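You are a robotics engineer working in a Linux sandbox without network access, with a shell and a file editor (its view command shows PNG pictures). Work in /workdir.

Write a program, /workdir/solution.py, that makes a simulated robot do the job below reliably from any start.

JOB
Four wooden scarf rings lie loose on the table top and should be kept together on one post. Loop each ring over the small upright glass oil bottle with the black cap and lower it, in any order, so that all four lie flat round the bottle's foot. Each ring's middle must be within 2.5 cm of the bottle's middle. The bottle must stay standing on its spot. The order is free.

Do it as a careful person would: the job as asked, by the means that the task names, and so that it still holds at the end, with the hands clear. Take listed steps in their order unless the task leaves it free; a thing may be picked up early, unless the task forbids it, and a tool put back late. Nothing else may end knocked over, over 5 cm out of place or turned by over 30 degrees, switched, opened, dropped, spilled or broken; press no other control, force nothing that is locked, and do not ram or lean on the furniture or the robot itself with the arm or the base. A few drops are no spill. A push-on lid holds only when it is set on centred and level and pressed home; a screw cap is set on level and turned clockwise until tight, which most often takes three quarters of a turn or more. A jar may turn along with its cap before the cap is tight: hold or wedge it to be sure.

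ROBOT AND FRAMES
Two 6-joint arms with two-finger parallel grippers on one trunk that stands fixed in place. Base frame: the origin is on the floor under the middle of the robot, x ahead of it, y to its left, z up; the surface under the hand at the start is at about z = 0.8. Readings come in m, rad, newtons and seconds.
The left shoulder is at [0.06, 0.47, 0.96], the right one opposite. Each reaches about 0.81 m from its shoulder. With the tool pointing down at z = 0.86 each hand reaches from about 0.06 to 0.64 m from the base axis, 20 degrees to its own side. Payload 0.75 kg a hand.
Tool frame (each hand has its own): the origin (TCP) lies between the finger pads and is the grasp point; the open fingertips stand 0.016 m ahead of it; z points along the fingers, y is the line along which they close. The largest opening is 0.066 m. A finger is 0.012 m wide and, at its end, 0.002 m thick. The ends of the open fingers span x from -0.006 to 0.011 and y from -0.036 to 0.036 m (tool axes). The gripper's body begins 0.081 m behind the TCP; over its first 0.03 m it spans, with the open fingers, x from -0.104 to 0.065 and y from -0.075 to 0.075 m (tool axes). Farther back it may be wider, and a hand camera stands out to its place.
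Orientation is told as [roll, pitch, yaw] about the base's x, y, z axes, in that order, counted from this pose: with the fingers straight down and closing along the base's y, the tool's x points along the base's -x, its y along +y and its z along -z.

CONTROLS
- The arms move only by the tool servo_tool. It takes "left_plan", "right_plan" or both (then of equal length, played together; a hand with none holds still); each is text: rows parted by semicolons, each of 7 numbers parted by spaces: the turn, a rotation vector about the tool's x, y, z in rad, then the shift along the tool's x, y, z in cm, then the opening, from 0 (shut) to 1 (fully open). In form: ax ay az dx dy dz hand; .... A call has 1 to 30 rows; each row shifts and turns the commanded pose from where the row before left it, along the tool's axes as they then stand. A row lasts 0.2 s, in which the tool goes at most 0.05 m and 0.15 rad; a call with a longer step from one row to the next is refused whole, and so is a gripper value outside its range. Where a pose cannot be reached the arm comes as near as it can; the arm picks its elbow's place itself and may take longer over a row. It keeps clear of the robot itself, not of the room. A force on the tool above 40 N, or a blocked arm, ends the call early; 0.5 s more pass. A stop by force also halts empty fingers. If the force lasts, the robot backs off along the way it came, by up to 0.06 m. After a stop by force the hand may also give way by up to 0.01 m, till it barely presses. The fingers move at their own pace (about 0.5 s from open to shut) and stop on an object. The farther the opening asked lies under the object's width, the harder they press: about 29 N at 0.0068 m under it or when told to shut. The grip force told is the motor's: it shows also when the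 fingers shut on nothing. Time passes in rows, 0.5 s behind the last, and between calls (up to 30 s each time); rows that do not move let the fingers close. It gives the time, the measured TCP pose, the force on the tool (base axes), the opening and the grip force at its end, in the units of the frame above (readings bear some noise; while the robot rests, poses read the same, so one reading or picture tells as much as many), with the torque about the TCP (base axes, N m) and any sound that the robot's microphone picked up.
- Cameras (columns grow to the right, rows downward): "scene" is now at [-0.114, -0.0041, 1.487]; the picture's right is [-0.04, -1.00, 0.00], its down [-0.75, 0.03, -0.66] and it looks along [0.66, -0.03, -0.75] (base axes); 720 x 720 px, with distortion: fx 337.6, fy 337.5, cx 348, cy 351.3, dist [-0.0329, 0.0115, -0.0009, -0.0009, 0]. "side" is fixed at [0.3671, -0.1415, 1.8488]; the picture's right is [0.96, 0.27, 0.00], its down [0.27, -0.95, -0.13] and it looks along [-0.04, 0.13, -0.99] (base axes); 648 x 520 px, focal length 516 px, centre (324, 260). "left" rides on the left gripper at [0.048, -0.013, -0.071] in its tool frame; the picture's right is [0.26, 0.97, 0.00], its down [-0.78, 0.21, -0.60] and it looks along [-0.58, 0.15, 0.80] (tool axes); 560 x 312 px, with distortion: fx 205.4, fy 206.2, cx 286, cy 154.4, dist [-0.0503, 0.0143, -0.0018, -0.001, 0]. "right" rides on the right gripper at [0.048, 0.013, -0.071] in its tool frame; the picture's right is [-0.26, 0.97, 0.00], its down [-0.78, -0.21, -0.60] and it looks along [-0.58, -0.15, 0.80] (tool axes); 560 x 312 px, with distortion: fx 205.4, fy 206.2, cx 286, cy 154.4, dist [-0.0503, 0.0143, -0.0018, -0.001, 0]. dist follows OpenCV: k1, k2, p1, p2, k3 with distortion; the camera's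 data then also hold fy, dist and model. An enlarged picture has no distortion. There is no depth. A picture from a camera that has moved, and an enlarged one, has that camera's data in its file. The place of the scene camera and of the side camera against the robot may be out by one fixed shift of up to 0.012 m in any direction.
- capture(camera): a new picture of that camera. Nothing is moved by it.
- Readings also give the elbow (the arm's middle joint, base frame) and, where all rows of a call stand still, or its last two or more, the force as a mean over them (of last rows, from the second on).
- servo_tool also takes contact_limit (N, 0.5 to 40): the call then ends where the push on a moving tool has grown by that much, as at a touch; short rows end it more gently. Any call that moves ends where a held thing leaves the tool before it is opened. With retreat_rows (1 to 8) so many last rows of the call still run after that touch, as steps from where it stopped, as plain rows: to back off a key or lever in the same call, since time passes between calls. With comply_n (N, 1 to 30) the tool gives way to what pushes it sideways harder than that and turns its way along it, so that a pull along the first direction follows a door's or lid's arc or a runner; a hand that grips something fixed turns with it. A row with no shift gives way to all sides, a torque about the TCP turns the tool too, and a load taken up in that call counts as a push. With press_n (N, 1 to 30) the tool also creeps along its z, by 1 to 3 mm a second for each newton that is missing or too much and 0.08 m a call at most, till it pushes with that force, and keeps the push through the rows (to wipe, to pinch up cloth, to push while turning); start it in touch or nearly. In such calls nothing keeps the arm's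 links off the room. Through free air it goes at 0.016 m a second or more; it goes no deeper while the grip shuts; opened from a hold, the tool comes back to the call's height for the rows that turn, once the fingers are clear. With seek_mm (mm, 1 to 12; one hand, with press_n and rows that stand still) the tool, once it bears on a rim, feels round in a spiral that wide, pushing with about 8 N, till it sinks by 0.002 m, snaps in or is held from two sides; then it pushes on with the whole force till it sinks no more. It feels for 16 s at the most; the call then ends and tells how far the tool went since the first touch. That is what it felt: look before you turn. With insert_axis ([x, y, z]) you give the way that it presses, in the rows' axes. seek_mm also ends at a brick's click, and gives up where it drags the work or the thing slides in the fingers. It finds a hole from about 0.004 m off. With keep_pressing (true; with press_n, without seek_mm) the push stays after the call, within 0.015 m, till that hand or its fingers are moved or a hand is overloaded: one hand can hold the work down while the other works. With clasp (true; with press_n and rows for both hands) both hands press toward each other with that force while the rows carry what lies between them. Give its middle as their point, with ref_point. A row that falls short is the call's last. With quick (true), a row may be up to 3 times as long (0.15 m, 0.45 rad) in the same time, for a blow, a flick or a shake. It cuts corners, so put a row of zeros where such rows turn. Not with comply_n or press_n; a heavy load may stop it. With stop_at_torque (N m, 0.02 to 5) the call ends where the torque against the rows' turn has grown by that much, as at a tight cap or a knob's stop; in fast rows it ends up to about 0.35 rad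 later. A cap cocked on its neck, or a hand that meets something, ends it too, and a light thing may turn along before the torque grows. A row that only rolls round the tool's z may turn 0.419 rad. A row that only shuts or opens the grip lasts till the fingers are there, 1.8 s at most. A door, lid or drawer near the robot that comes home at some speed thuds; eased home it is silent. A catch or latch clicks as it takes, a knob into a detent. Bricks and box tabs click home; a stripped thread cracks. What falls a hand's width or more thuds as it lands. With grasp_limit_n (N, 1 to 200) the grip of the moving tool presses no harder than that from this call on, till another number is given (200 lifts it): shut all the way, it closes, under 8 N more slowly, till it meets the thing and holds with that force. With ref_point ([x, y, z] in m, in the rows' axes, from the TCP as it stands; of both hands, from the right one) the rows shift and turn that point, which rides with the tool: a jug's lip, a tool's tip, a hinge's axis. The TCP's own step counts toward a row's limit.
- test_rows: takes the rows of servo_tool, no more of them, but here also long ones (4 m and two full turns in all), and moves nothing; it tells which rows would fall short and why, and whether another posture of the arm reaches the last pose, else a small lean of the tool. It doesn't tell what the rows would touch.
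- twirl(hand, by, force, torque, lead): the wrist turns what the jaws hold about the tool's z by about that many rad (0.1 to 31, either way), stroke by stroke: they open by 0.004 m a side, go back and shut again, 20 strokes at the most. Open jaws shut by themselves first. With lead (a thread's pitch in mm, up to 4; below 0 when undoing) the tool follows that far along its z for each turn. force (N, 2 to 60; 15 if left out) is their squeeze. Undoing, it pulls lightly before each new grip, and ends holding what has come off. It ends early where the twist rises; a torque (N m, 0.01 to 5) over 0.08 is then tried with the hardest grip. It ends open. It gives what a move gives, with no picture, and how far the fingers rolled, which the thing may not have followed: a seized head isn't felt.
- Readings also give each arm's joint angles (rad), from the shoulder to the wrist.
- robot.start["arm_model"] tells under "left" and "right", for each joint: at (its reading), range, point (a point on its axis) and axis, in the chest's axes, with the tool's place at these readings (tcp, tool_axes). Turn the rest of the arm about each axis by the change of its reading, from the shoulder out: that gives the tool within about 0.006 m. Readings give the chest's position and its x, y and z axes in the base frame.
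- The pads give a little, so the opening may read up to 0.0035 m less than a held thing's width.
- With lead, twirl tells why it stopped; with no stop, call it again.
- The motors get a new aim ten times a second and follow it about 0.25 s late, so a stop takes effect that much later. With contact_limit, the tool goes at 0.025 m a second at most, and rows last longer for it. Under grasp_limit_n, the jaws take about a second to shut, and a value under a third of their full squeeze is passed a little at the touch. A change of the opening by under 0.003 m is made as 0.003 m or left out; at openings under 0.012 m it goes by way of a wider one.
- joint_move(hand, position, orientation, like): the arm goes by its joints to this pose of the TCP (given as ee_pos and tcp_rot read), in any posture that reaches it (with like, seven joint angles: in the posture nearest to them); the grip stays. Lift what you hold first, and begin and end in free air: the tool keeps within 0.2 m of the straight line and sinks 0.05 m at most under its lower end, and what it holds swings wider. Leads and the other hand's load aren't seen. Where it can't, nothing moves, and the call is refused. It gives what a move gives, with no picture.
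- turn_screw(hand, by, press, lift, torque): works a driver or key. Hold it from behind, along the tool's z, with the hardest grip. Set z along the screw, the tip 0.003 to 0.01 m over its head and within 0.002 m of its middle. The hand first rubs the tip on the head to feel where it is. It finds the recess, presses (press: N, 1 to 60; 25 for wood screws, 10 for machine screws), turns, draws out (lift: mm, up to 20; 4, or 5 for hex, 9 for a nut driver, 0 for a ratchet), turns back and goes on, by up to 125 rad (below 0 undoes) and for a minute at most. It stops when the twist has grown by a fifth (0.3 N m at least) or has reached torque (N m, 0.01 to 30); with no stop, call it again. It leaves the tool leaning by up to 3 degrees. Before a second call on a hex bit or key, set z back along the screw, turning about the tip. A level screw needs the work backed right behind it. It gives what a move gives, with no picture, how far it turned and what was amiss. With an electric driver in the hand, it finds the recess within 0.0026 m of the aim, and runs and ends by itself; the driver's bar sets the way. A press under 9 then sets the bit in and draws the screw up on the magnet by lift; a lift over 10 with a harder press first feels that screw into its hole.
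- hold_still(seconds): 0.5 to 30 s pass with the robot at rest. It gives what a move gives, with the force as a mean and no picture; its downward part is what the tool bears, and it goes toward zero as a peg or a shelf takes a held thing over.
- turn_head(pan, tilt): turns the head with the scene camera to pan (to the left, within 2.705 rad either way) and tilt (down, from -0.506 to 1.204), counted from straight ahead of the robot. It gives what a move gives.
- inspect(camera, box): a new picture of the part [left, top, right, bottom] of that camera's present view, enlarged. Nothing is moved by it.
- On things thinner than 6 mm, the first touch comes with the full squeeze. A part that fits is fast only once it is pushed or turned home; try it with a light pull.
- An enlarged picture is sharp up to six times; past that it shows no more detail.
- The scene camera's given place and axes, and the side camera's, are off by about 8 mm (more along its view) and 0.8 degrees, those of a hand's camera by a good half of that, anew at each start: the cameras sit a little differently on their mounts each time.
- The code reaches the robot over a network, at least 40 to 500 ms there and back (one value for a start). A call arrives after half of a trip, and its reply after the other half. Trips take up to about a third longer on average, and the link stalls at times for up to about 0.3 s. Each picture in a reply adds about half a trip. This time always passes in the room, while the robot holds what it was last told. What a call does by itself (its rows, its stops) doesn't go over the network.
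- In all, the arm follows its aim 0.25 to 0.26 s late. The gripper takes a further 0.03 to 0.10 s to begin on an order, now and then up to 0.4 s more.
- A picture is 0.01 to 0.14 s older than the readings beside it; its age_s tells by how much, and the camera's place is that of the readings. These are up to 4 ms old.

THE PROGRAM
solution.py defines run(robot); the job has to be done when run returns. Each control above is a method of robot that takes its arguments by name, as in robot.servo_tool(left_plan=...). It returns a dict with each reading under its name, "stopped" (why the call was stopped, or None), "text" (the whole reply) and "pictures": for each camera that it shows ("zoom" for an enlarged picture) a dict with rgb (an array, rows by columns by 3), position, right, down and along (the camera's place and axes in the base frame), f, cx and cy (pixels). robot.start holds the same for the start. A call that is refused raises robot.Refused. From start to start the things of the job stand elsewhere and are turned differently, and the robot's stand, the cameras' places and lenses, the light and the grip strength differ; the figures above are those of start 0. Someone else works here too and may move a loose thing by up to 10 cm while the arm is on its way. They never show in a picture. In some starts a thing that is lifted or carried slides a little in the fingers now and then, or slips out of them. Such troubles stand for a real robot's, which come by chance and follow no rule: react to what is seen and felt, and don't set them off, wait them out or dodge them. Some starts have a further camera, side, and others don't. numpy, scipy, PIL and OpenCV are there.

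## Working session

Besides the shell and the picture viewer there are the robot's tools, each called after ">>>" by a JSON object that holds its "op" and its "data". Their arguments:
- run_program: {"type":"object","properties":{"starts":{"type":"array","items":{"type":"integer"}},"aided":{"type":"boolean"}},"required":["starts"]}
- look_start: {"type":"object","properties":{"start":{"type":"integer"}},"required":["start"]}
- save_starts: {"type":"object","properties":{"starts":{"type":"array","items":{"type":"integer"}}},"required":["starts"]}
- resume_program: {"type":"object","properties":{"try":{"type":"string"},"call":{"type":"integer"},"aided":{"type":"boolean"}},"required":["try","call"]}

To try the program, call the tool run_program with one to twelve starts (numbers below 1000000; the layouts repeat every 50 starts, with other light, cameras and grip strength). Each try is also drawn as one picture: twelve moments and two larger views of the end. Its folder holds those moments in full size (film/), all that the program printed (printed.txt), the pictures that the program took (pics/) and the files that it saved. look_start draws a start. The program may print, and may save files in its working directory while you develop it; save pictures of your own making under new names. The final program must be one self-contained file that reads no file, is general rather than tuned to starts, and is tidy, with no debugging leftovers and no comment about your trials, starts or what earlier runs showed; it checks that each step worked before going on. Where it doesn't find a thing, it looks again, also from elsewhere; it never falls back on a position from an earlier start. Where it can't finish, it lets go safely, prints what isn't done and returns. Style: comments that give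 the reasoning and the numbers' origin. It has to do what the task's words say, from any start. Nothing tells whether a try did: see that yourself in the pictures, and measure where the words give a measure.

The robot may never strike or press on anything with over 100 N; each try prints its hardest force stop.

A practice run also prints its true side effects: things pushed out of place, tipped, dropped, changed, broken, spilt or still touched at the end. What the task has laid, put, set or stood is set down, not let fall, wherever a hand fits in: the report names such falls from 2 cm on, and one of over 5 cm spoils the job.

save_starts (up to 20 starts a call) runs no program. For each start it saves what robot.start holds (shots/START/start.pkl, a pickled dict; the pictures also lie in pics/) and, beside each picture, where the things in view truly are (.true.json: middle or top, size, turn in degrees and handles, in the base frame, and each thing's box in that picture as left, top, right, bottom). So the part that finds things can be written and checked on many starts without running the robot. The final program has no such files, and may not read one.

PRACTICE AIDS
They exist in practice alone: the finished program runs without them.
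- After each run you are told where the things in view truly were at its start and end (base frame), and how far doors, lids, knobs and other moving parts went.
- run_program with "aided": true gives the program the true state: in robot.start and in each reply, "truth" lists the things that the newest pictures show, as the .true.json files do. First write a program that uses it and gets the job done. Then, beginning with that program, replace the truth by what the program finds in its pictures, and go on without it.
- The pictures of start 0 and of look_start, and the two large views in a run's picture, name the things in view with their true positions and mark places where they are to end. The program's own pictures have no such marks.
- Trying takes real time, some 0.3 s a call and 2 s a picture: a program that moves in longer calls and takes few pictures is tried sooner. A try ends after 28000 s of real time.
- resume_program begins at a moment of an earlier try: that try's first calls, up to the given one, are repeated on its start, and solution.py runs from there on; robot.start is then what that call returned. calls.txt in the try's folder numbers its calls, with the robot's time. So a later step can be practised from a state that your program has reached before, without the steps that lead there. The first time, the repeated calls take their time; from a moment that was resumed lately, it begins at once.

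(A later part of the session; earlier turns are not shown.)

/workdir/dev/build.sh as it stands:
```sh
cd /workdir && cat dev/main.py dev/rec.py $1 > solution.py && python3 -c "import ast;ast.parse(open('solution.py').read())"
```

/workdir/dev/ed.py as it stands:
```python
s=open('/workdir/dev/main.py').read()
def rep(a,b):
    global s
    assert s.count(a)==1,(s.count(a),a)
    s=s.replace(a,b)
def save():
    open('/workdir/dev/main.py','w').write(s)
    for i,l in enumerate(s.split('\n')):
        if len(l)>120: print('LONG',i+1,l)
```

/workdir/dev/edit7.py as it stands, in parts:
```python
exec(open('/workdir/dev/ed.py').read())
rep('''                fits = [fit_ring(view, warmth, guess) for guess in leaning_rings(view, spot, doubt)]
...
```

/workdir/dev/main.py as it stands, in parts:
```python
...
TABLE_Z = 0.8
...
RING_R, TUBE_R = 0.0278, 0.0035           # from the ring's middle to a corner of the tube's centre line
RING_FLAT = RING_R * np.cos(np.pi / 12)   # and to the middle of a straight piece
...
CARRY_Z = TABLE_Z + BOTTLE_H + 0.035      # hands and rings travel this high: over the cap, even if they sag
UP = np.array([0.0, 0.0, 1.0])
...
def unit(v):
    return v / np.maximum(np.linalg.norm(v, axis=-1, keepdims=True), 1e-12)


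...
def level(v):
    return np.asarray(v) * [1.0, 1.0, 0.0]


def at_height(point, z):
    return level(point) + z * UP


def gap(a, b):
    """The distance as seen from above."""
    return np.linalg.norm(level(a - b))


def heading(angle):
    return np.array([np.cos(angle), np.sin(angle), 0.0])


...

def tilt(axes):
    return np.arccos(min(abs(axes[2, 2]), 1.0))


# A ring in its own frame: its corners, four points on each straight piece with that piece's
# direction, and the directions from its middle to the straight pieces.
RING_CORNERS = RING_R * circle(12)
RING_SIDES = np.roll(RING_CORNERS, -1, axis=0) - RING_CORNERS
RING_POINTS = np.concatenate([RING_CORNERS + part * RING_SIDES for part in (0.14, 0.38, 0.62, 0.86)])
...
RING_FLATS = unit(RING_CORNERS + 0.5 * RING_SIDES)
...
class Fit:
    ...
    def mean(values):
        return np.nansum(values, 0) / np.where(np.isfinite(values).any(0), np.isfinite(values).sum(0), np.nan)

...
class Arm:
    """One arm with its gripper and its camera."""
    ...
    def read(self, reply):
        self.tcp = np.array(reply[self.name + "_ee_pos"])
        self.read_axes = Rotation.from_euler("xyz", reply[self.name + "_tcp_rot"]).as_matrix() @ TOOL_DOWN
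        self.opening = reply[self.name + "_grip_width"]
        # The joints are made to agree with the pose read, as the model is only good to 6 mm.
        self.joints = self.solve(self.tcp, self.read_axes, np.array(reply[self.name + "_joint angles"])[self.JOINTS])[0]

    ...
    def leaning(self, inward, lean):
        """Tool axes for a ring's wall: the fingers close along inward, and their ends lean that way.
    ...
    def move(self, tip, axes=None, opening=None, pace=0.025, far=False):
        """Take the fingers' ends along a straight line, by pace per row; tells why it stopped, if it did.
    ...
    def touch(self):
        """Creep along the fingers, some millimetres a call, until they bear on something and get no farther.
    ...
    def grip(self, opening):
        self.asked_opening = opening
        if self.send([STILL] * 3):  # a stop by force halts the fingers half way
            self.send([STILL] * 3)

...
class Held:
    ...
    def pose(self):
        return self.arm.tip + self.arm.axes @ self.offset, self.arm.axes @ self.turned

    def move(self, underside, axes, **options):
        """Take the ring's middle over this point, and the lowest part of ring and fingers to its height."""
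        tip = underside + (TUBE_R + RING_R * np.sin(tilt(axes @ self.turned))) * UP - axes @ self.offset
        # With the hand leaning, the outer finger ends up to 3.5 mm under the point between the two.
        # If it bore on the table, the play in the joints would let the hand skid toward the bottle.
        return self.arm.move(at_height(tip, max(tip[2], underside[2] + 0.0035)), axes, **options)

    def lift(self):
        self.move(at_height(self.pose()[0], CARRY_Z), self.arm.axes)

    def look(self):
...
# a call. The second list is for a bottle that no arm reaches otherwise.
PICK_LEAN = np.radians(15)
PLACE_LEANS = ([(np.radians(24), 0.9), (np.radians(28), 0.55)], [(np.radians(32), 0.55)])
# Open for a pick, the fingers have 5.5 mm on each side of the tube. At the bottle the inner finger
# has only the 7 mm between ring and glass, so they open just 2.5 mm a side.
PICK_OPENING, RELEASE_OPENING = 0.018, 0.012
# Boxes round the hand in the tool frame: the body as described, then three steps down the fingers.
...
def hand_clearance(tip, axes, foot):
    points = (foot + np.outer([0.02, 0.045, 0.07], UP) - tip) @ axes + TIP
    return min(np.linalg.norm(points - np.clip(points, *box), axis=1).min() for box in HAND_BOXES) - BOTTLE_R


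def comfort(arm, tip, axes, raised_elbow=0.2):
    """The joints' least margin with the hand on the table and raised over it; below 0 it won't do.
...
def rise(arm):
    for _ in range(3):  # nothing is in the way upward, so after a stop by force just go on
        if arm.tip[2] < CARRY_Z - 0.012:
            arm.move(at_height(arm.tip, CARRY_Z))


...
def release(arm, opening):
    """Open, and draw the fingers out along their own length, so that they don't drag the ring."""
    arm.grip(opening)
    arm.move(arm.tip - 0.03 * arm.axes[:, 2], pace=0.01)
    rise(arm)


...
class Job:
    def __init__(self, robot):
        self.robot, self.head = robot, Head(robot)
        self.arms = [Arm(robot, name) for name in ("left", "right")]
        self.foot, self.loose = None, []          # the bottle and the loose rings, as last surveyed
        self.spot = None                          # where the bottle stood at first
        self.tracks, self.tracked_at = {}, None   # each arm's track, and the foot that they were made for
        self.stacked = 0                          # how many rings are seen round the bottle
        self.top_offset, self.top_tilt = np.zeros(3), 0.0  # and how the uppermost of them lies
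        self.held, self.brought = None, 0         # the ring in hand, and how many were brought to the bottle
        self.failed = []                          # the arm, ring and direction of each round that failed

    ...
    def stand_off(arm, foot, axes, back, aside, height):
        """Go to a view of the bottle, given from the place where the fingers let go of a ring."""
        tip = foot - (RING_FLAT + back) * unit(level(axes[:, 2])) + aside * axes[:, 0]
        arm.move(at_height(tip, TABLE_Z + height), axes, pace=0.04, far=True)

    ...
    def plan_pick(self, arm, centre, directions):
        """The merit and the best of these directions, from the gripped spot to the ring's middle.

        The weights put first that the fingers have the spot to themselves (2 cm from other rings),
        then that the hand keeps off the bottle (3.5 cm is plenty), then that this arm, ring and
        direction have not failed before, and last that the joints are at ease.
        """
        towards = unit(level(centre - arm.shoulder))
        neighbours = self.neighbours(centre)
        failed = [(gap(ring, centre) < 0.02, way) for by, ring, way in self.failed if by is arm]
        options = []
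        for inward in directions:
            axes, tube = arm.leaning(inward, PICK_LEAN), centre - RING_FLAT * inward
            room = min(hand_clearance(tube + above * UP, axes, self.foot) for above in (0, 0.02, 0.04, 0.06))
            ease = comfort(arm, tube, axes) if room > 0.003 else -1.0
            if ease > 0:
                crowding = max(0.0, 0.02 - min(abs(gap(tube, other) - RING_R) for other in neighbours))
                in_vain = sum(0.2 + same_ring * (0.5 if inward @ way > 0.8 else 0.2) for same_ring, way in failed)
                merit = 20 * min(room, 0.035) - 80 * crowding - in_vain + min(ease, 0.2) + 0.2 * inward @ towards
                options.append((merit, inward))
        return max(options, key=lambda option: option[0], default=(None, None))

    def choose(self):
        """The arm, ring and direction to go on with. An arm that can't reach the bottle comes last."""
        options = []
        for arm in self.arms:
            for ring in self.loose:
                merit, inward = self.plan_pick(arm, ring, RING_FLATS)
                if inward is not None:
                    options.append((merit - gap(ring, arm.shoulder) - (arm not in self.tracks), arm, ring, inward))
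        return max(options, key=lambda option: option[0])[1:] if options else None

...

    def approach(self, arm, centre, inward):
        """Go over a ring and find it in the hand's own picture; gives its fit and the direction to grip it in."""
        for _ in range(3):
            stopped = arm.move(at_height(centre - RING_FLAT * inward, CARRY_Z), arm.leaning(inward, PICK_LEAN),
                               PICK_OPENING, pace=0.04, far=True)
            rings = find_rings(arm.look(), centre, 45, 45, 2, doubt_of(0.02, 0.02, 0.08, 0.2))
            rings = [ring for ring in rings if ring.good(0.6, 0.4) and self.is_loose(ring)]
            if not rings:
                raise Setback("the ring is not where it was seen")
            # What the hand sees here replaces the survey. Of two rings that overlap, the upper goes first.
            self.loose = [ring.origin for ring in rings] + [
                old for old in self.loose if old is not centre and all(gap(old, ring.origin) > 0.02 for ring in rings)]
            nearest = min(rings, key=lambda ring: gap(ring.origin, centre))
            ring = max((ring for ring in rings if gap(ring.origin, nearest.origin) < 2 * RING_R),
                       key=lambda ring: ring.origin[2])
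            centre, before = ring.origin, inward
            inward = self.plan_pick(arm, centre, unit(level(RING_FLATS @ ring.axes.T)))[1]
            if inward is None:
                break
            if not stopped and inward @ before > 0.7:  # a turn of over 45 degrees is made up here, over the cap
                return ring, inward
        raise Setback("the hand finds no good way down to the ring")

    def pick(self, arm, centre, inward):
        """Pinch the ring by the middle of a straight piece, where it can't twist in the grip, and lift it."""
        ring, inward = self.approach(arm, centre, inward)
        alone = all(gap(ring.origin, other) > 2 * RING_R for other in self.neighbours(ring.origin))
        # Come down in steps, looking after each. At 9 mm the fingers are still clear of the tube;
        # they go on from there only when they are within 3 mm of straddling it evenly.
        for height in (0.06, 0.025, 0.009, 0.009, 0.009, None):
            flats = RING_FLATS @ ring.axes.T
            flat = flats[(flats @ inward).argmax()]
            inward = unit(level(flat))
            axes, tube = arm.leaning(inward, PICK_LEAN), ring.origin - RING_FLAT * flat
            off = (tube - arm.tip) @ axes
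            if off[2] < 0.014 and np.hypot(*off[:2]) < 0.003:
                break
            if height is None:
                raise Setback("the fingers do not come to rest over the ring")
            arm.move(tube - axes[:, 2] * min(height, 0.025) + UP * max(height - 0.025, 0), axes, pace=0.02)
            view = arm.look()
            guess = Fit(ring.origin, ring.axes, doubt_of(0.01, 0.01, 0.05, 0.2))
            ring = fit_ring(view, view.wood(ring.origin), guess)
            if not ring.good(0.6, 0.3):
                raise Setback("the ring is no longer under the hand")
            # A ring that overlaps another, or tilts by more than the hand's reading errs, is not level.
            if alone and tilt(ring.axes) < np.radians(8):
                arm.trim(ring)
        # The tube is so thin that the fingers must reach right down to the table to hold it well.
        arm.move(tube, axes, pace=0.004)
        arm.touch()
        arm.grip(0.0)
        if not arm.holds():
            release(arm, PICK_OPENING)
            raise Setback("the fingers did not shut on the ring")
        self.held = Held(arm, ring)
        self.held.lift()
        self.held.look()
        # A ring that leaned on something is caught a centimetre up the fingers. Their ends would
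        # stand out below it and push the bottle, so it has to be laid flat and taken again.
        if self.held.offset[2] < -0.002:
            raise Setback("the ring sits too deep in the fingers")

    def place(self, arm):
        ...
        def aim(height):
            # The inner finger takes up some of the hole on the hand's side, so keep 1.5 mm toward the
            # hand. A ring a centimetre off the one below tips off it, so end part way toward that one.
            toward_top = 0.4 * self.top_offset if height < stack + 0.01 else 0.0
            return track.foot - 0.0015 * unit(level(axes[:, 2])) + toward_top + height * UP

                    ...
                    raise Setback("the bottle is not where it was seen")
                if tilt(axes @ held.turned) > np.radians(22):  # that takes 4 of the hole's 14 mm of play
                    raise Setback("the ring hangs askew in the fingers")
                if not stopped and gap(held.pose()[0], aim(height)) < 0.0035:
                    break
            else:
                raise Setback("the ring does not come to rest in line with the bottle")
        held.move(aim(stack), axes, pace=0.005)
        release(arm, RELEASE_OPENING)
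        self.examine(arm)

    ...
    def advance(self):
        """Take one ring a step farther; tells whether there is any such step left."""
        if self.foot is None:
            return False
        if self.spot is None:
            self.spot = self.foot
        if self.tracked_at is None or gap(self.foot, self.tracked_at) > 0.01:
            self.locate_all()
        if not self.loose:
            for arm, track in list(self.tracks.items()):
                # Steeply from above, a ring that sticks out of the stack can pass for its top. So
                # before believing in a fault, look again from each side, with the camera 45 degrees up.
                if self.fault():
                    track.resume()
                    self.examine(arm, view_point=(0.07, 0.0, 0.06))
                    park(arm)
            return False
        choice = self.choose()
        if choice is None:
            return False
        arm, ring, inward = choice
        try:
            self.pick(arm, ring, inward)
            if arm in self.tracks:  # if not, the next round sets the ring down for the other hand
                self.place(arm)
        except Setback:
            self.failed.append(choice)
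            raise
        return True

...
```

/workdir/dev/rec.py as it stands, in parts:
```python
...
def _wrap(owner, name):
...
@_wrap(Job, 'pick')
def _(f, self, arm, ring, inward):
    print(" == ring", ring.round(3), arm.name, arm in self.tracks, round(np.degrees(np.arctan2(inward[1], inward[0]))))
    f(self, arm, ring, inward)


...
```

```bash
cd /workdir; python3 dev/h7.py 'runs/032*'; grep -h "Starting afresh" runs/032*/printed.txt | sort | uniq -c; python3 - <<'E'
import glob,re,os,numpy as np
num=lambda l:[float(x) for x in re.findall(r'-?\d+\.\d*',l)]
for d in sorted(glob.glob('runs/03[12]*')):
    L=open(d+'/full.txt').read().split('\n')
    H=[num(l) for l in L if l.startswith('  held')]
    sl=max(np.linalg.norm(h[4:7]) for h in H); rot=max(np.linalg.norm(h[7:10]) for h in H)
    B=[num(l) for l in L if l.startswith('  bottle')]
    S=[l for l in L if l.startswith('  survey')]
    print(os.path.basename(d),'slide',round(sl,1),'rot',round(rot,1),'min held match',min(h[10] for h in H),'min bottle match',min(b[3] for b in B),'loose',[l.count('], [')+(0 if '[] ' in l else 1) for l in S],'stacked',[l.split('stacked')[1].split()[0] for l in S])
E
```

```text
run n hand elbow errz errin off_before top_after dbottle dsurvey gripy heldz
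032_start10975 2 R [ 1.1 -0.1  0.2 -1.5 -0.2  0.8  1.3 -1.   4.5]
032_start10975 4 L [ 1.4  1.4  0.4 -1.8 -1.3  0.5  1.2 -1.   4.4]
032_start21076 3 R [ 1.2  0.5  2.6 -3.3  1.3  2.6  3.4 -0.4  3.2]
032_start2166 2 L [ 1.6 -0.2  0.1 -1.2 -1.5  0.6  1.3  0.1  3.8]
032_start3267 2 R [ 1.2 -0.7 -1.  -1.4 -4.4  0.1  1.3  0.2  6.8]
032_start3267 3 L [ 1.  -1.1 -0.5 -1.8 -2.8  0.3 -1.   0.2  7.5]
032_start6570 3 R [ 1.   0.2 -0.2 -1.5  0.8  1.2  0.9 -0.2  2.4]
032_start7671 2 R [ 1.4  0.7  0.8  1.6 -0.4  1.2  1.5 -0.4  5. ]
48
1 12 errz [-0.9  0.1  1.5] off before [-2.5 -1.6 -0.8] after [-1.9 -1.   0.5  1. ] dbottle [-0.1  0.1  0.8  0.9]
2 12 errz [-1.3 -0.2  1.9] off before [-2.2 -1.5  0.3] after [-3.9 -1.4  0.   0.3] dbottle [0.1 0.4 1.  1.2]
3 12 errz [-1.9  0.   1.3] off before [-2.9 -1.7 -1. ] after [-3.7 -1.2  1.1  1.3] dbottle [0.2 0.4 1.8 2.6]
4 12 errz [-1.9  0.2  1.6] off before [-2.5 -1.5  0. ] after [-2.8 -0.8  0.3  0.5] dbottle [-0.3  0.1  0.7  0.9]
031_start36 slide 2.6 rot 5.0 min held match 0.7 min bottle match 0.62 loose [4, 3, 2, 1, 0] stacked ['0', '1', '2', '3', '4']
031_start37 slide 3.5 rot 3.1 min held match 0.69 min bottle match 0.64 loose [4, 3, 2, 1, 0] stacked ['0', '1', '2', '3', '4']
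031_start50 slide 2.1 rot 2.8 min held match 0.77 min bottle match 0.63 loose [4, 3, 2, 1, 0] stacked ['0', '1', '2', '3', '4']
031_start54 slide 3.0 rot 2.7 min held match 0.68 min bottle match 0.66 loose [4, 3, 2, 1, 0] stacked ['0', '1', '2', '3', '4']
031_start55 slide 2.4 rot 4.3 min held match 0.66 min bottle match 0.62 loose [4, 3, 2, 1, 0] stacked ['0', '1', '2', '3', '4']
031_start56 slide 4.2 rot 4.1 min held match 0.66 min bottle match 0.5 loose [4, 3, 2, 1, 0] stacked ['0', '1', '2', '3', '4']
031_start57 slide 2.3 rot 3.0 min held match 0.6 min bottle match 0.64 loose [4, 3, 2, 1, 0] stacked ['0', '1', '2', '3', '4']
031_start58 slide 2.7 rot 2.6 min held match 0.65 min bottle match 0.71 loose [4, 3, 2, 1, 0] stacked ['0', '1', '2', '3', '4']
031_start60 slide 4.1 rot 5.2 min held match 0.68 min bottle match 0.66 loose [4, 3, 2, 1, 0] stacked ['0', '1', '2', '3', '4']
031_start61 slide 3.7 rot 3.1 min held match 0.62 min bottle match 0.54 loose [4, 3, 2, 2, 1, 1, 0] stacked ['0', '1', '2', '2', '3', '3', '4']
031_start63 slide 4.1 rot 2.4 min held match 0.75 min bottle match 0.6 loose [4, 3, 2, 1, 0] stacked ['0', '1', '2', '3', '4']
031_start64 slide 3.3 rot 2.7 min held match 0.69 min bottle match 0.7 loose [4, 3, 2, 1, 1, 0] stacked ['0', '1', '2', '3', '3', '4']
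032_start1065 slide 2.7 rot 1.7 min held match 0.66 min bottle match 0.68 loose [4, 3, 2, 1, 0] stacked ['0', '1', '2', '3', '4']
032_start10975 slide 3.2 rot 3.0 min held match 0.69 min bottle match 0.56 loose [4, 3, 2, 1, 0] stacked ['0', '1', '2', '3', '4']
032_start21076 slide 5.0 rot 1.9 min held match 0.62 min bottle match 0.66 loose [4, 3, 2, 1, 0] stacked ['0', '1', '2', '3', '4']
032_start2166 slide 3.0 rot 4.8 min held match 0.7 min bottle match 0.73 loose [4, 3, 2, 1, 0] stacked ['0', '1', '2', '3', '4']
032_start31177 slide 4.2 rot 2.0 min held match 0.75 min bottle match 0.72 loose [4, 3, 2, 1, 0] stacked ['0', '1', '2', '3', '4']
032_start3267 slide 3.3 rot 4.3 min held match 0.68 min bottle match 0.62 loose [4, 3, 2, 1, 0] stacked ['0', '1', '2', '3', '4']
032_start4368 slide 3.4 rot 2.5 min held match 0.67 min bottle match 0.67 loose [4, 3, 2, 1, 0] stacked ['0', '1', '2', '3', '4']
032_start5469 slide 1.5 rot 2.7 min held match 0.7 min bottle match 0.68 loose [4, 3, 2, 1, 0] stacked ['0', '1', '2', '3', '4']
032_start6570 slide 2.8 rot 4.6 min held match 0.6 min bottle match 0.25 loose [4, 3, 2, 1, 0] stacked ['0', '1', '2', '3', '4']
032_start7671 slide 2.5 rot 4.9 min held match 0.71 min bottle match 0.34 loose [4, 3, 2, 1, 0] stacked ['0', '1', '2', '3', '4']
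032_start8772 slide 2.7 rot 2.9 min held match 0.75 min bottle match 0.65 loose [4, 3, 2, 1, 0] stacked ['0', '1', '2', '3', '4']
032_start9874 slide 4.3 rot 5.2 min held match 0.68 min bottle match 0.63 loose [4, 3, 2, 1, 0] stacked ['0', '1', '2', '3', '4']
```

```bash
cd /workdir; for s in 032_start6570 032_start7671 031_start56; do echo $s; awk '/^  bottle/{n=split($0,a,"] "); split(a[2],b," "); if (b[1]<0.56) print NR": "$0}' runs/$s/full.txt; done; cat dev/views.py | head -30
```

```text
032_start6570
64:   bottle [0.4726 0.0653 0.8027] 0.25 0.15 ring off [-2.4  0.9 18.6]
032_start7671
115:   bottle [ 0.4791 -0.0365  0.7989] 0.34 0.19 ring off [-1.3 -1.5 44.3]
175:   bottle [ 0.4796 -0.0369  0.7991] 0.51 0.18 ring off [-0.7 -1.4 44.4]
031_start56
66:   bottle [0.4763 0.0202 0.7975] 0.5 0.15 ring off [-0.4 -0.2 18.4]
import pickle,sys,cv2,numpy as np
L=pickle.load(open(sys.argv[1]+'/log.pkl','rb'))['log']
P=[l for l in L if l['kind']=='view']
sel=eval(sys.argv[2]) if len(sys.argv)>2 else range(len(P))
ims=[]
for i in sel:
    if i>=len(P): break
    l=P[i]; im=l['pic']['rgb'][...,::-1].copy()
    if im.shape[:2]!=(312,560):
        o=np.zeros((312,560,3),np.uint8); s=min(312/im.shape[0],560/im.shape[1]); r=cv2.resize(im,None,fx=s,fy=s,interpolation=cv2.INTER_AREA); o[:r.shape[0],:r.shape[1]]=r; im=o
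    cv2.putText(im,f"{i} {l['h']} {l['clock']}",(5,20),0,0.6,(0,255,255),2); ims.append(im)
while len(ims)%3: ims.append(ims[0]*0)
cv2.imwrite('dev/m1.png',np.vstack([np.hstack(ims[k:k+3]) for k in range(0,len(ims),3)]))
print(len(P))
```

```bash
cd /workdir; python3 - <<'E'
import glob,re,os,numpy as np
num=lambda l:[float(x) for x in re.findall(r'-?\d+\.\d*',l)]
for d in sorted(glob.glob('runs/03[12]*')):
    L=open(d+'/full.txt').read().split('\n')
    out=[]
    for i,l in enumerate(L):
        if l.startswith(' == ring'):
            c=np.array(num(l)[:2]); r=next(x for x in L[i:] if x.startswith('  ring '))
            out.append(round(1000*np.linalg.norm(np.array(num(r)[:2])-c)))
    S=[np.array(num(l.split('stacked')[0])[3:]).reshape(-1,3) for l in L if l.startswith('  survey')]
    mv=[max([0]+[round(1000*np.linalg.norm(a-r,axis=1).min()) for r in b]) for a,b in zip(S[1:],S[2:])]
    print(os.path.basename(d),out,mv)
E
```

```text
031_start36 [1, 6, 3, 3] [0, 0, 0]
031_start37 [7, 4, 5, 3] [0, 0, 0]
031_start50 [9, 6, 13, 13] [0, 0, 0]
031_start54 [6, 4, 6, 5] [0, 0, 0]
031_start55 [0, 2, 1, 2] [1, 1, 0]
031_start56 [7, 6, 2, 2] [0, 0, 0]
031_start57 [1, 2, 2, 1] [1, 0, 0]
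031_start58 [3, 4, 5, 2] [1, 1, 0]
031_start60 [6, 5, 4, 7] [0, 0, 0]
031_start61 [1, 6, 10, 8, 11, 8] [0, 185, 2, 266, 0]
031_start63 [8, 4, 8, 4] [0, 0, 0]
031_start64 [4, 2, 5, 12, 5] [0, 0, 283, 0]
032_start1065 [1, 8, 3, 2] [0, 0, 0]
032_start10975 [11, 4, 12, 8] [1, 0, 0]
032_start21076 [3, 1, 3, 4] [1, 0, 0]
032_start2166 [8, 12, 3, 6] [1, 0, 0]
032_start31177 [6, 6, 6, 3] [0, 0, 0]
032_start3267 [6, 6, 3, 6] [1, 0, 0]
032_start4368 [3, 1, 4, 4] [1, 1, 0]
032_start5469 [5, 3, 5, 6] [1, 0, 0]
032_start6570 [6, 5, 9, 7] [1, 1, 0]
032_start7671 [5, 4, 7, 4] [1, 0, 0]
032_start8772 [0, 13, 3, 4] [1, 0, 0]
032_start9874 [5, 4, 4, 4] [0, 0, 0]
```

```bash
cd /workdir; ls shots | head -50 | tr '\n' ' '; cat > dev/reach.py <<'E'
import pickle,glob,json,numpy as np,sys
sys.path.insert(0,'dev')
import main as M
class R: pass
r=R(); r.start=pickle.load(open('shots/1/start.pkl','rb'))
arms=[M.Arm(r,n) for n in('left','right')]
a=arms[0]
for lean in (15,20,24,28,32,36,40):
    for d in np.arange(0.5,0.9,0.005):
        inw=M.heading(-0.6); tip=M.at_height(a.shoulder+d*inw,0.8)
        if M.comfort(a,tip,a.leaning(inw,np.radians(lean)))<=0: print(lean,'max ring centre dist',round(d+M.RING_FLAT,3)); break
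P=[];Bt=[]
for f in glob.glob('shots/*/pics/*scene*.true.json'):
    T=json.load(open(f)); T=T if isinstance(T,list) else T.get('things',T)
    for t in T:
        if 'ring' in t['name']: P.append(t['centre'])
P=np.array(P); print(len(P),P.min(0),P.max(0))
D=np.min([np.linalg.norm((P-x.shoulder)[:,:2],axis=1) for x in arms],0); print(np.percentile(D,[50,90,95,99,100]))
np.save('/tmp/P.npy',P)
E
python3 dev/reach.py
```

```text
0 1 10 11 12 13 14 15 16 17 18 19 2 20 21 22 23 24 25 26 27 28 29 3 30 31 32 33 34 35 36 37 38 39 4 5 50 51 52 53 54 55 56 57 58 59 6 60 61 62 15 max ring centre dist 0.667
20 max ring centre dist 0.687
24 max ring centre dist 0.702
28 max ring centre dist 0.717
32 max ring centre dist 0.732
36 max ring centre dist 0.527
40 max ring centre dist 0.527
320 [ 0.234 -0.318  0.803] [0.581 0.354 0.803]
[0.46127208 0.55392503 0.56871852 0.60955351 0.65399894]
```

```bash
cd /workdir; python3 - <<'E'
import numpy as np
P=np.unique(np.load('/tmp/P.npy').round(3),axis=0)[:,:2]; print(len(P))
S=np.array([[0.06,0.47],[0.06,-0.47]])
D=lambda p:np.min([np.linalg.norm(p-s,axis=-1) for s in S],0)
print(np.sort(D(P))[-10:].round(3)); print(P[np.argsort(D(P))[-5:]])
rng=np.random.default_rng(0)
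a=rng.uniform(0,2*np.pi,(2000,len(P))); r=rng.uniform(0.05,0.1,a.shape)
Q=P+np.stack([r*np.cos(a),r*np.sin(a)],-1)
for lim in(0.655,0.667,0.687,0.702,0.717): print(lim,(D(Q)>lim).mean())
print((Q[...,0]<0.2).mean(),(Q[...,0]<0.17).mean())
E
grep -o '"name": "sorting table top"[^}]*' shots/0/pics/*scene*.true.json | head -2
```

```text
160
[0.565 0.569 0.571 0.576 0.578 0.586 0.595 0.609 0.61  0.654]
[[ 0.543 -0.138]
 [ 0.51  -0.08 ]
 [ 0.566 -0.131]
 [ 0.52  -0.07 ]
 [ 0.575 -0.067]]
0.655 0.010075
0.667 0.006315625
0.687 0.003025
0.702 0.001659375
0.717 0.00084375
0.02784375 0.006734375
```

```bash
cd /workdir; cp dev/main.py dev/main_v5.py; cat > /tmp/e2.py <<'E'
exec(open('/workdir/dev/ed.py').read())
rep('''def tilt(axes):
    return np.arccos(min(abs(axes[2, 2]), 1.0))
''','''def tilt(axes):
    return np.arccos(min(abs(axes[2, 2]), 1.0))


def pointing(axes):
    """The level direction in which a leaning hand's fingers point."""
    return unit(level(axes[:, 2]))
''')
rep('''        tip = foot - (RING_FLAT + back) * unit(level(axes[:, 2])) + aside * axes[:, 0]''',
    '''        tip = foot - (RING_FLAT + back) * pointing(axes) + aside * axes[:, 0]''')
rep('''0.0015 * unit(level(axes[:, 2]))''','''0.0015 * pointing(axes)''')
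rep('''        self.move(at_height(self.pose()[0], CARRY_Z), self.arm.axes)
''','''        if self.move(at_height(self.pose()[0], CARRY_Z), self.arm.axes):
            rise(self.arm)
''')
rep('''PICK_LEAN = np.radians(15)
PLACE_LEANS = ([(np.radians(24), 0.9), (np.radians(28), 0.55)], [(np.radians(32), 0.55)])
''','''PICK_LEAN = np.radians(15)
PLACE_LEANS = ([(np.radians(24), 0.9), (np.radians(28), 0.55)], [(np.radians(32), 0.55)])
FAR_LEAN = np.radians(28)  # for a ring that is out of reach otherwise: the hand gets 5 cm farther
''')
rep('''        """The merit and the best of these directions, from the gripped spot to the ring's middle.

        The weights put first that the fingers have the spot to themselves (2 cm from other rings),
        then that the hand keeps off the bottle (3.5 cm is plenty), then that this arm, ring and
        direction have not failed before, and last that the joints are at ease.
        """
        towards = unit(level(centre - arm.shoulder))
        neighbours = self.neighbours(centre)
        failed = [(gap(ring, centre) < 0.02, way) for by, ring, way in self.failed if by is arm]
        options = []
        for inward in directions:
            axes, tube = arm.leaning(inward, PICK_LEAN), centre - RING_FLAT * inward
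            room = min(hand_clearance(tube + above * UP, axes, self.foot) for above in (0, 0.02, 0.04, 0.06))
            ease = comfort(arm, tube, axes) if room > 0.003 else -1.0
            if ease > 0:
                crowding = max(0.0, 0.02 - min(abs(gap(tube, other) - RING_R) for other in neighbours))
                in_vain = sum(0.2 + same_ring * (0.5 if inward @ way > 0.8 else 0.2) for same_ring, way in failed)
                merit = 20 * min(room, 0.035) - 80 * crowding - in_vain + min(ease, 0.2) + 0.2 * inward @ towards
                options.append((merit, inward))
        return max(options, key=lambda option: option[0], default=(None, None))

    def choose(self):
        """The arm, ring and direction to go on with. An arm that can't reach the bottle comes last."""
        options = []
        for arm in self.arms:
            for ring in self.loose:
                merit, inward = self.plan_pick(arm, ring, RING_FLATS)
                if inward is not None:
                    options.append((merit - gap(ring, arm.shoulder) - (arm not in self.tracks), arm, ring, inward))
''','''        """The merit and the tool axes for the best of these directions, from the gripped spot to the ring's middle.

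        The weights put first that the hand needs no extra lean, then that the fingers have the spot
        to themselves (2 cm from other rings), that the hand keeps off the bottle (3.5 cm is plenty),
        that this arm, ring and direction have not failed before, and last that the joints are at ease.
        """
        towards = unit(level(centre - arm.shoulder))
        neighbours = self.neighbours(centre)
        failed = [(gap(ring, centre) < 0.02, pointing(axes)) for by, ring, axes in self.failed if by is arm]
        options = []
        for lean, cost in ((PICK_LEAN, 0.0), (FAR_LEAN, 2.0)):
            for inward in directions:
                axes, tube = arm.leaning(inward, lean), centre - RING_FLAT * inward
                room = min(hand_clearance(tube + above * UP, axes, self.foot) for above in (0, 0.02, 0.04, 0.06))
                ease = comfort(arm, tube, axes) if room > 0.003 else -1.0
                if ease > 0:
                    crowding = max(0.0, 0.02 - min(abs(gap(tube, other) - RING_R) for other in neighbours))
                    in_vain = sum(0.2 + same_ring * (0.5 if inward @ way > 0.8 else 0.2) for same_ring, way in failed)
                    merit = 20 * min(room, 0.035) - 80 * crowding - in_vain + min(ease, 0.2) + 0.2 * inward @ towards
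                    options.append((merit - cost, axes))
            if options:
                break
        return max(options, key=lambda option: option[0], default=(None, None))

    def choose(self):
        """The arm, ring and tool axes to go on with. An arm that can't reach the bottle comes last."""
        options = []
        for arm in self.arms:
            for ring in self.loose:
                merit, axes = self.plan_pick(arm, ring, RING_FLATS)
                if axes is not None:
                    options.append((merit - gap(ring, arm.shoulder) - (arm not in self.tracks), arm, ring, axes))
''')
rep('''    def approach(self, arm, centre, inward):
        """Go over a ring and find it in the hand's own picture; gives its fit and the direction to grip it in."""
        for _ in range(3):
            stopped = arm.move(at_height(centre - RING_FLAT * inward, CARRY_Z), arm.leaning(inward, PICK_LEAN),
                               PICK_OPENING, pace=0.04, far=True)
''','''    def approach(self, arm, centre, axes):
        """Go over a ring and find it in the hand's own picture; gives its fit and the tool axes to grip it with."""
        for _ in range(3):
            before = pointing(axes)
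            stopped = arm.move(at_height(centre - RING_FLAT * before, CARRY_Z), axes, PICK_OPENING, pace=0.04, far=True)
''')
rep('''            centre, before = ring.origin, inward
            inward = self.plan_pick(arm, centre, unit(level(RING_FLATS @ ring.axes.T)))[1]
            if inward is None:
                break
            if not stopped and inward @ before > 0.7:  # a turn of over 45 degrees is made up here, over the cap
                return ring, inward
''','''            centre = ring.origin
            axes = self.plan_pick(arm, centre, unit(level(RING_FLATS @ ring.axes.T)))[1]
            if axes is None:
                break
            if not stopped and pointing(axes) @ before > 0.7:  # a turn of over 45 degrees is made up here, over the cap
                return ring, axes
''')
rep('''    def pick(self, arm, centre, inward):''','''    def pick(self, arm, centre, axes):''')
rep('''        ring, inward = self.approach(arm, centre, inward)
''','''        ring, axes = self.approach(arm, centre, axes)
        lean = tilt(axes)
''')
rep('''            flat = flats[(flats @ inward).argmax()]
            inward = unit(level(flat))
            axes, tube = arm.leaning(inward, PICK_LEAN), ring.origin - RING_FLAT * flat
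''','''            flat = flats[(flats @ pointing(axes)).argmax()]
            axes, tube = arm.leaning(unit(level(flat)), lean), ring.origin - RING_FLAT * flat
''')
rep('''        arm.touch()
        arm.grip(0.0)
''','''        arm.touch()
        if np.isclose(lean, FAR_LEAN):  # the outer finger lands early, unless the two stand closer
            arm.grip(NARROW_OPENING)
            arm.touch()
        arm.grip(0.0)
''')
rep('''        arm, ring, inward = choice
        try:
            self.pick(arm, ring, inward)
''','''        arm, ring, axes = choice
        try:
            self.pick(arm, ring, axes)
''')
rep('''# the arm, ring and direction of each round that failed''','''# the arm, ring and tool axes of each round that failed''')
rep('PICK_OPENING, RELEASE_OPENING = 0.018','PICK_OPENING, NARROW_OPENING = 0.018')
rep('release(arm, RELEASE_OPENING)','release(arm, NARROW_OPENING)')
save()
E
python3 /tmp/e2.py; awk 'length>120' dev/main.py
python3 - <<'E'
s=open('/workdir/dev/rec.py').read()
s=s.replace('''def _(f, self, arm, ring, inward):
    print(" == ring", ring.round(3), arm.name, arm in self.tracks, round(np.degrees(np.arctan2(inward[1], inward[0]))))
    f(self, arm, ring, inward)''','''def _(f, self, arm, ring, axes):
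    inward = pointing(axes)
    print(" == ring", ring.round(3), arm.name, arm in self.tracks, round(np.degrees(np.arctan2(inward[1], inward[0]))), 'lean', round(np.degrees(tilt(axes))))
    f(self, arm, ring, axes)''')
open('/workdir/dev/rec.py','w').write(s)
E
cat > dev/inj_far.py <<'E'


# development only: lay the first and the third ring far out, so that they have to be fetched from there
_K = [0]
@_wrap(Job, 'place')
def _(f, self, arm):
    _K[0] += 1
    if _K[0] not in (1, 3, 5):
        return f(self, arm)
    d, ang = {1: (0.70, 0.42), 3: (0.685, 0.5), 5: (0.71, 0.3)}[_K[0]]
    inward = heading(-ang * arm.side)
    spot = at_height(arm.shoulder + d * inward, TABLE_Z)
    axes = arm.leaning(inward, np.radians(30))
    for _ in range(3):
        if not self.held.move(at_height(spot, CARRY_Z), axes, pace=0.03, far=True): break
    for _ in range(3):
        if not self.held.move(spot + 0.008 * UP, axes, pace=0.015): break
    arm.touch()
    release(arm, PICK_OPENING)
    r = self.robot.capture(camera='scene')
    print('INJECTED far', arm.name, [(t['centre'], t['tilt']) for t in r.get('truth') or [] if 'ring' in t['name']])
E
sh dev/build.sh dev/inj_far.py
```

```text
(no output)
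```

>>> {"op": "run_program", "data": {"starts": [28,29,30], "aided": true}}

```text
start 28: the program ran to its end; ended at 581 s after 370 calls; force stops 0; side effects: none; picture: runs/033_start28/film.png
truly, at the start (base frame, m): wooden scarf ring middle [0.388, 0.326, 0.803], turned -153.0 degrees; sorting table top [0.805, 0.425, 0.8], turned -90.0 degrees; wooden scarf ring middle [0.571, -0.215, 0.803], turned -114.0 degrees; wooden scarf ring middle [0.265, -0.089, 0.803], turned 172.0 degrees; wooden scarf ring middle [0.237, 0.178, 0.803], turned 155.0 degrees; lid middle [0.475, 0.02, 0.874], turned -90.0 degrees; oil dropper bottle middle [0.475, 0.02, 0.84], turned -90.0 degrees; right table drawer middle [0.388, -0.112, 0.676], slid to 0.0 (shut 0.0, open 0.3)
truly, at the end (base frame, m): wooden scarf ring middle [0.477, 0.02, 0.803], turned -177.0 degrees; sorting table top [0.805, 0.425, 0.8], turned -90.0 degrees; wooden scarf ring middle [0.477, 0.02, 0.81], turned -90.0 degrees; wooden scarf ring middle [0.748, -0.258, 0.803], turned 121.0 degrees; wooden scarf ring middle [0.477, 0.02, 0.817], turned 177.0 degrees; middle table drawer middle [0.388, 0.425, 0.676], slid to 0.0 (shut 0.0, open 0.3); square scarf middle [0.717, 0.64, 0.814], its own corners [[0.471, 0.883, 0.814], [0.477, 0.402, 0.814], [0.962, 0.394, 0.815], [0.965, 0.888, 0.814]], 97% lying open
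truly, parts that move: right table drawer slides from 0 (shut) to 300 (open) mm: 0 at the start, 0 to 0 on the way, 0 at the end; middle table drawer slides from 0 (shut) to 300 (open) mm: 0 at the start, 0 to 0 on the way, 0 at the end; brooch box lid turns from 0 (shut) to 105 (open) degrees: -0 at the start, -0 to -0 on the way, -0 at the end
INJECTED far left [([0.388, 0.326, 0.803], 0), ([0.571, -0.215, 0.803], 0), ([0.265, -0.089, 0.803], 0), ([0.712, 0.193, 0.803], 0)]
INJECTED far right [([0.477, 0.02, 0.803], 0), ([0.571, -0.215, 0.803], 0), ([0.669, -0.137, 0.803], 0), ([0.712, 0.193, 0.803], 0)]
INJECTED far right [([0.477, 0.02, 0.803], 0), ([0.477, 0.02, 0.81], 0), ([0.748, -0.258, 0.803], 0), ([0.712, 0.193, 0.803], 0)]
Starting afresh: the hand finds no good way down to the ring
Starting afresh: the hand finds no good way down to the ring
Starting afresh: the hand finds no good way down to the ring
Starting afresh: the hand finds no good way down to the ring
Starting afresh: the hand finds no good way down to the ring
Starting afresh: the hand finds no good way down to the ring
Starting afresh: the hand finds no good way down to the ring
Starting afresh: the hand finds no good way down to the ring
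Starting afresh: the hand finds no good way down to the ring
Starting afresh: the hand finds no good way down to the ring
Not done: 1 of the rings still lie loose.

start 29: the program ran to its end; ended at 360 s after 299 calls; force stops 1, the hardest at 40 N; side effects: none; picture: runs/033_start29/film.png
truly, at the start (base frame, m): wooden scarf ring middle [0.554, 0.311, 0.803], turned 135.0 degrees; sorting table top [0.855, 0.475, 0.8], turned -90.0 degrees; wooden scarf ring middle [0.533, -0.166, 0.803], turned 170.0 degrees; wooden scarf ring middle [0.32, -0.186, 0.803], turned -75.0 degrees; wooden scarf ring middle [0.287, 0.175, 0.803], turned -4.0 degrees; lid middle [0.525, 0.07, 0.874], turned -90.0 degrees; oil dropper bottle middle [0.525, 0.07, 0.84], turned -90.0 degrees; right table drawer middle [0.438, -0.062, 0.676], slid to 0.0 (shut 0.0, open 0.3)
truly, at the end (base frame, m): wooden scarf ring middle [0.525, 0.07, 0.803], turned 122.0 degrees; sorting table top [0.855, 0.475, 0.8], turned -90.0 degrees; wooden scarf ring middle [0.526, 0.072, 0.81], turned -148.0 degrees; wooden scarf ring middle [0.748, 0.259, 0.803], turned -4.0 degrees; wooden scarf ring middle [0.526, 0.072, 0.817], turned 2.0 degrees; middle table drawer middle [0.439, 0.475, 0.676], slid to 0.0 (shut 0.0, open 0.3)
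truly, parts that move: right table drawer slides from 0 (shut) to 300 (open) mm: 0 at the start, 0 to 0 on the way, 0 at the end; middle table drawer slides from 0 (shut) to 300 (open) mm: 0 at the start, 0 to 0 on the way, 0 at the end; brooch box lid turns from 0 (shut) to 105 (open) degrees: -0 at the start, -0 to -0 on the way, -0 at the end
INJECTED far left [([0.554, 0.311, 0.803], 0), ([0.533, -0.166, 0.803], 0), ([0.32, -0.186, 0.803], 0), ([0.711, 0.182, 0.803], 0)]
INJECTED far left [([0.525, 0.07, 0.803], 0), ([0.533, -0.166, 0.803], 0), ([0.67, 0.137, 0.803], 0), ([0.711, 0.182, 0.803], 0)]
INJECTED far left [([0.525, 0.07, 0.803], 0), ([0.526, 0.072, 0.81], 0), ([0.748, 0.259, 0.803], 0), ([0.712, 0.183, 0.803], 0)]
Not done: 1 of the rings still lie loose.

start 30: the program ran to its end; ended at 337 s after 279 calls; force stops 0; side effects: none; picture: runs/033_start30/film.png
truly, at the start (base frame, m): wooden scarf ring middle [0.338, 0.202, 0.803], turned -178.0 degrees; sorting table top [0.805, 0.425, 0.8], turned -90.0 degrees; wooden scarf ring middle [0.464, -0.07, 0.803], turned -54.0 degrees; wooden scarf ring middle [0.305, -0.221, 0.803], turned 140.0 degrees; wooden scarf ring middle [0.272, 0.012, 0.803], turned -57.0 degrees; lid middle [0.475, 0.02, 0.874], turned -90.0 degrees; oil dropper bottle middle [0.475, 0.02, 0.84], turned -90.0 degrees
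truly, at the end (base frame, m): wooden scarf ring middle [0.474, 0.02, 0.803], turned 174.0 degrees; sorting table top [0.805, 0.425, 0.8], turned -90.0 degrees; wooden scarf ring middle [0.477, 0.018, 0.81], turned -60.0 degrees; wooden scarf ring middle [0.477, 0.018, 0.817], turned 151.0 degrees; wooden scarf ring middle [0.475, 0.021, 0.824], turned -39.0 degrees; square scarf middle [0.717, 0.64, 0.814], its own corners [[0.471, 0.883, 0.814], [0.477, 0.402, 0.814], [0.962, 0.394, 0.815], [0.965, 0.888, 0.814]], 97% lying open; pressing mat middle [0.717, 0.64, 0.806], turned -90.0 degrees
truly, parts that move: brooch box lid turns from 0 (shut) to 105 (open) degrees: -0 at the start, -0 to -0 on the way, -0 at the end
INJECTED far right [([0.338, 0.202, 0.803], 0), ([0.464, -0.07, 0.803], 0), ([0.714, -0.188, 0.803], 0), ([0.272, 0.012, 0.803], 0)]
INJECTED far left [([0.474, 0.02, 0.803], 0), ([0.464, -0.07, 0.803], 0), ([0.714, -0.188, 0.803], 0), ([0.668, 0.133, 0.803], 0)]
INJECTED far left [([0.474, 0.02, 0.803], 0), ([0.476, 0.019, 0.81], 0), ([0.714, -0.188, 0.803], 0), ([0.744, 0.253, 0.803], 0)]
Done: the four rings lie flat round the foot of the standing bottle.
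```

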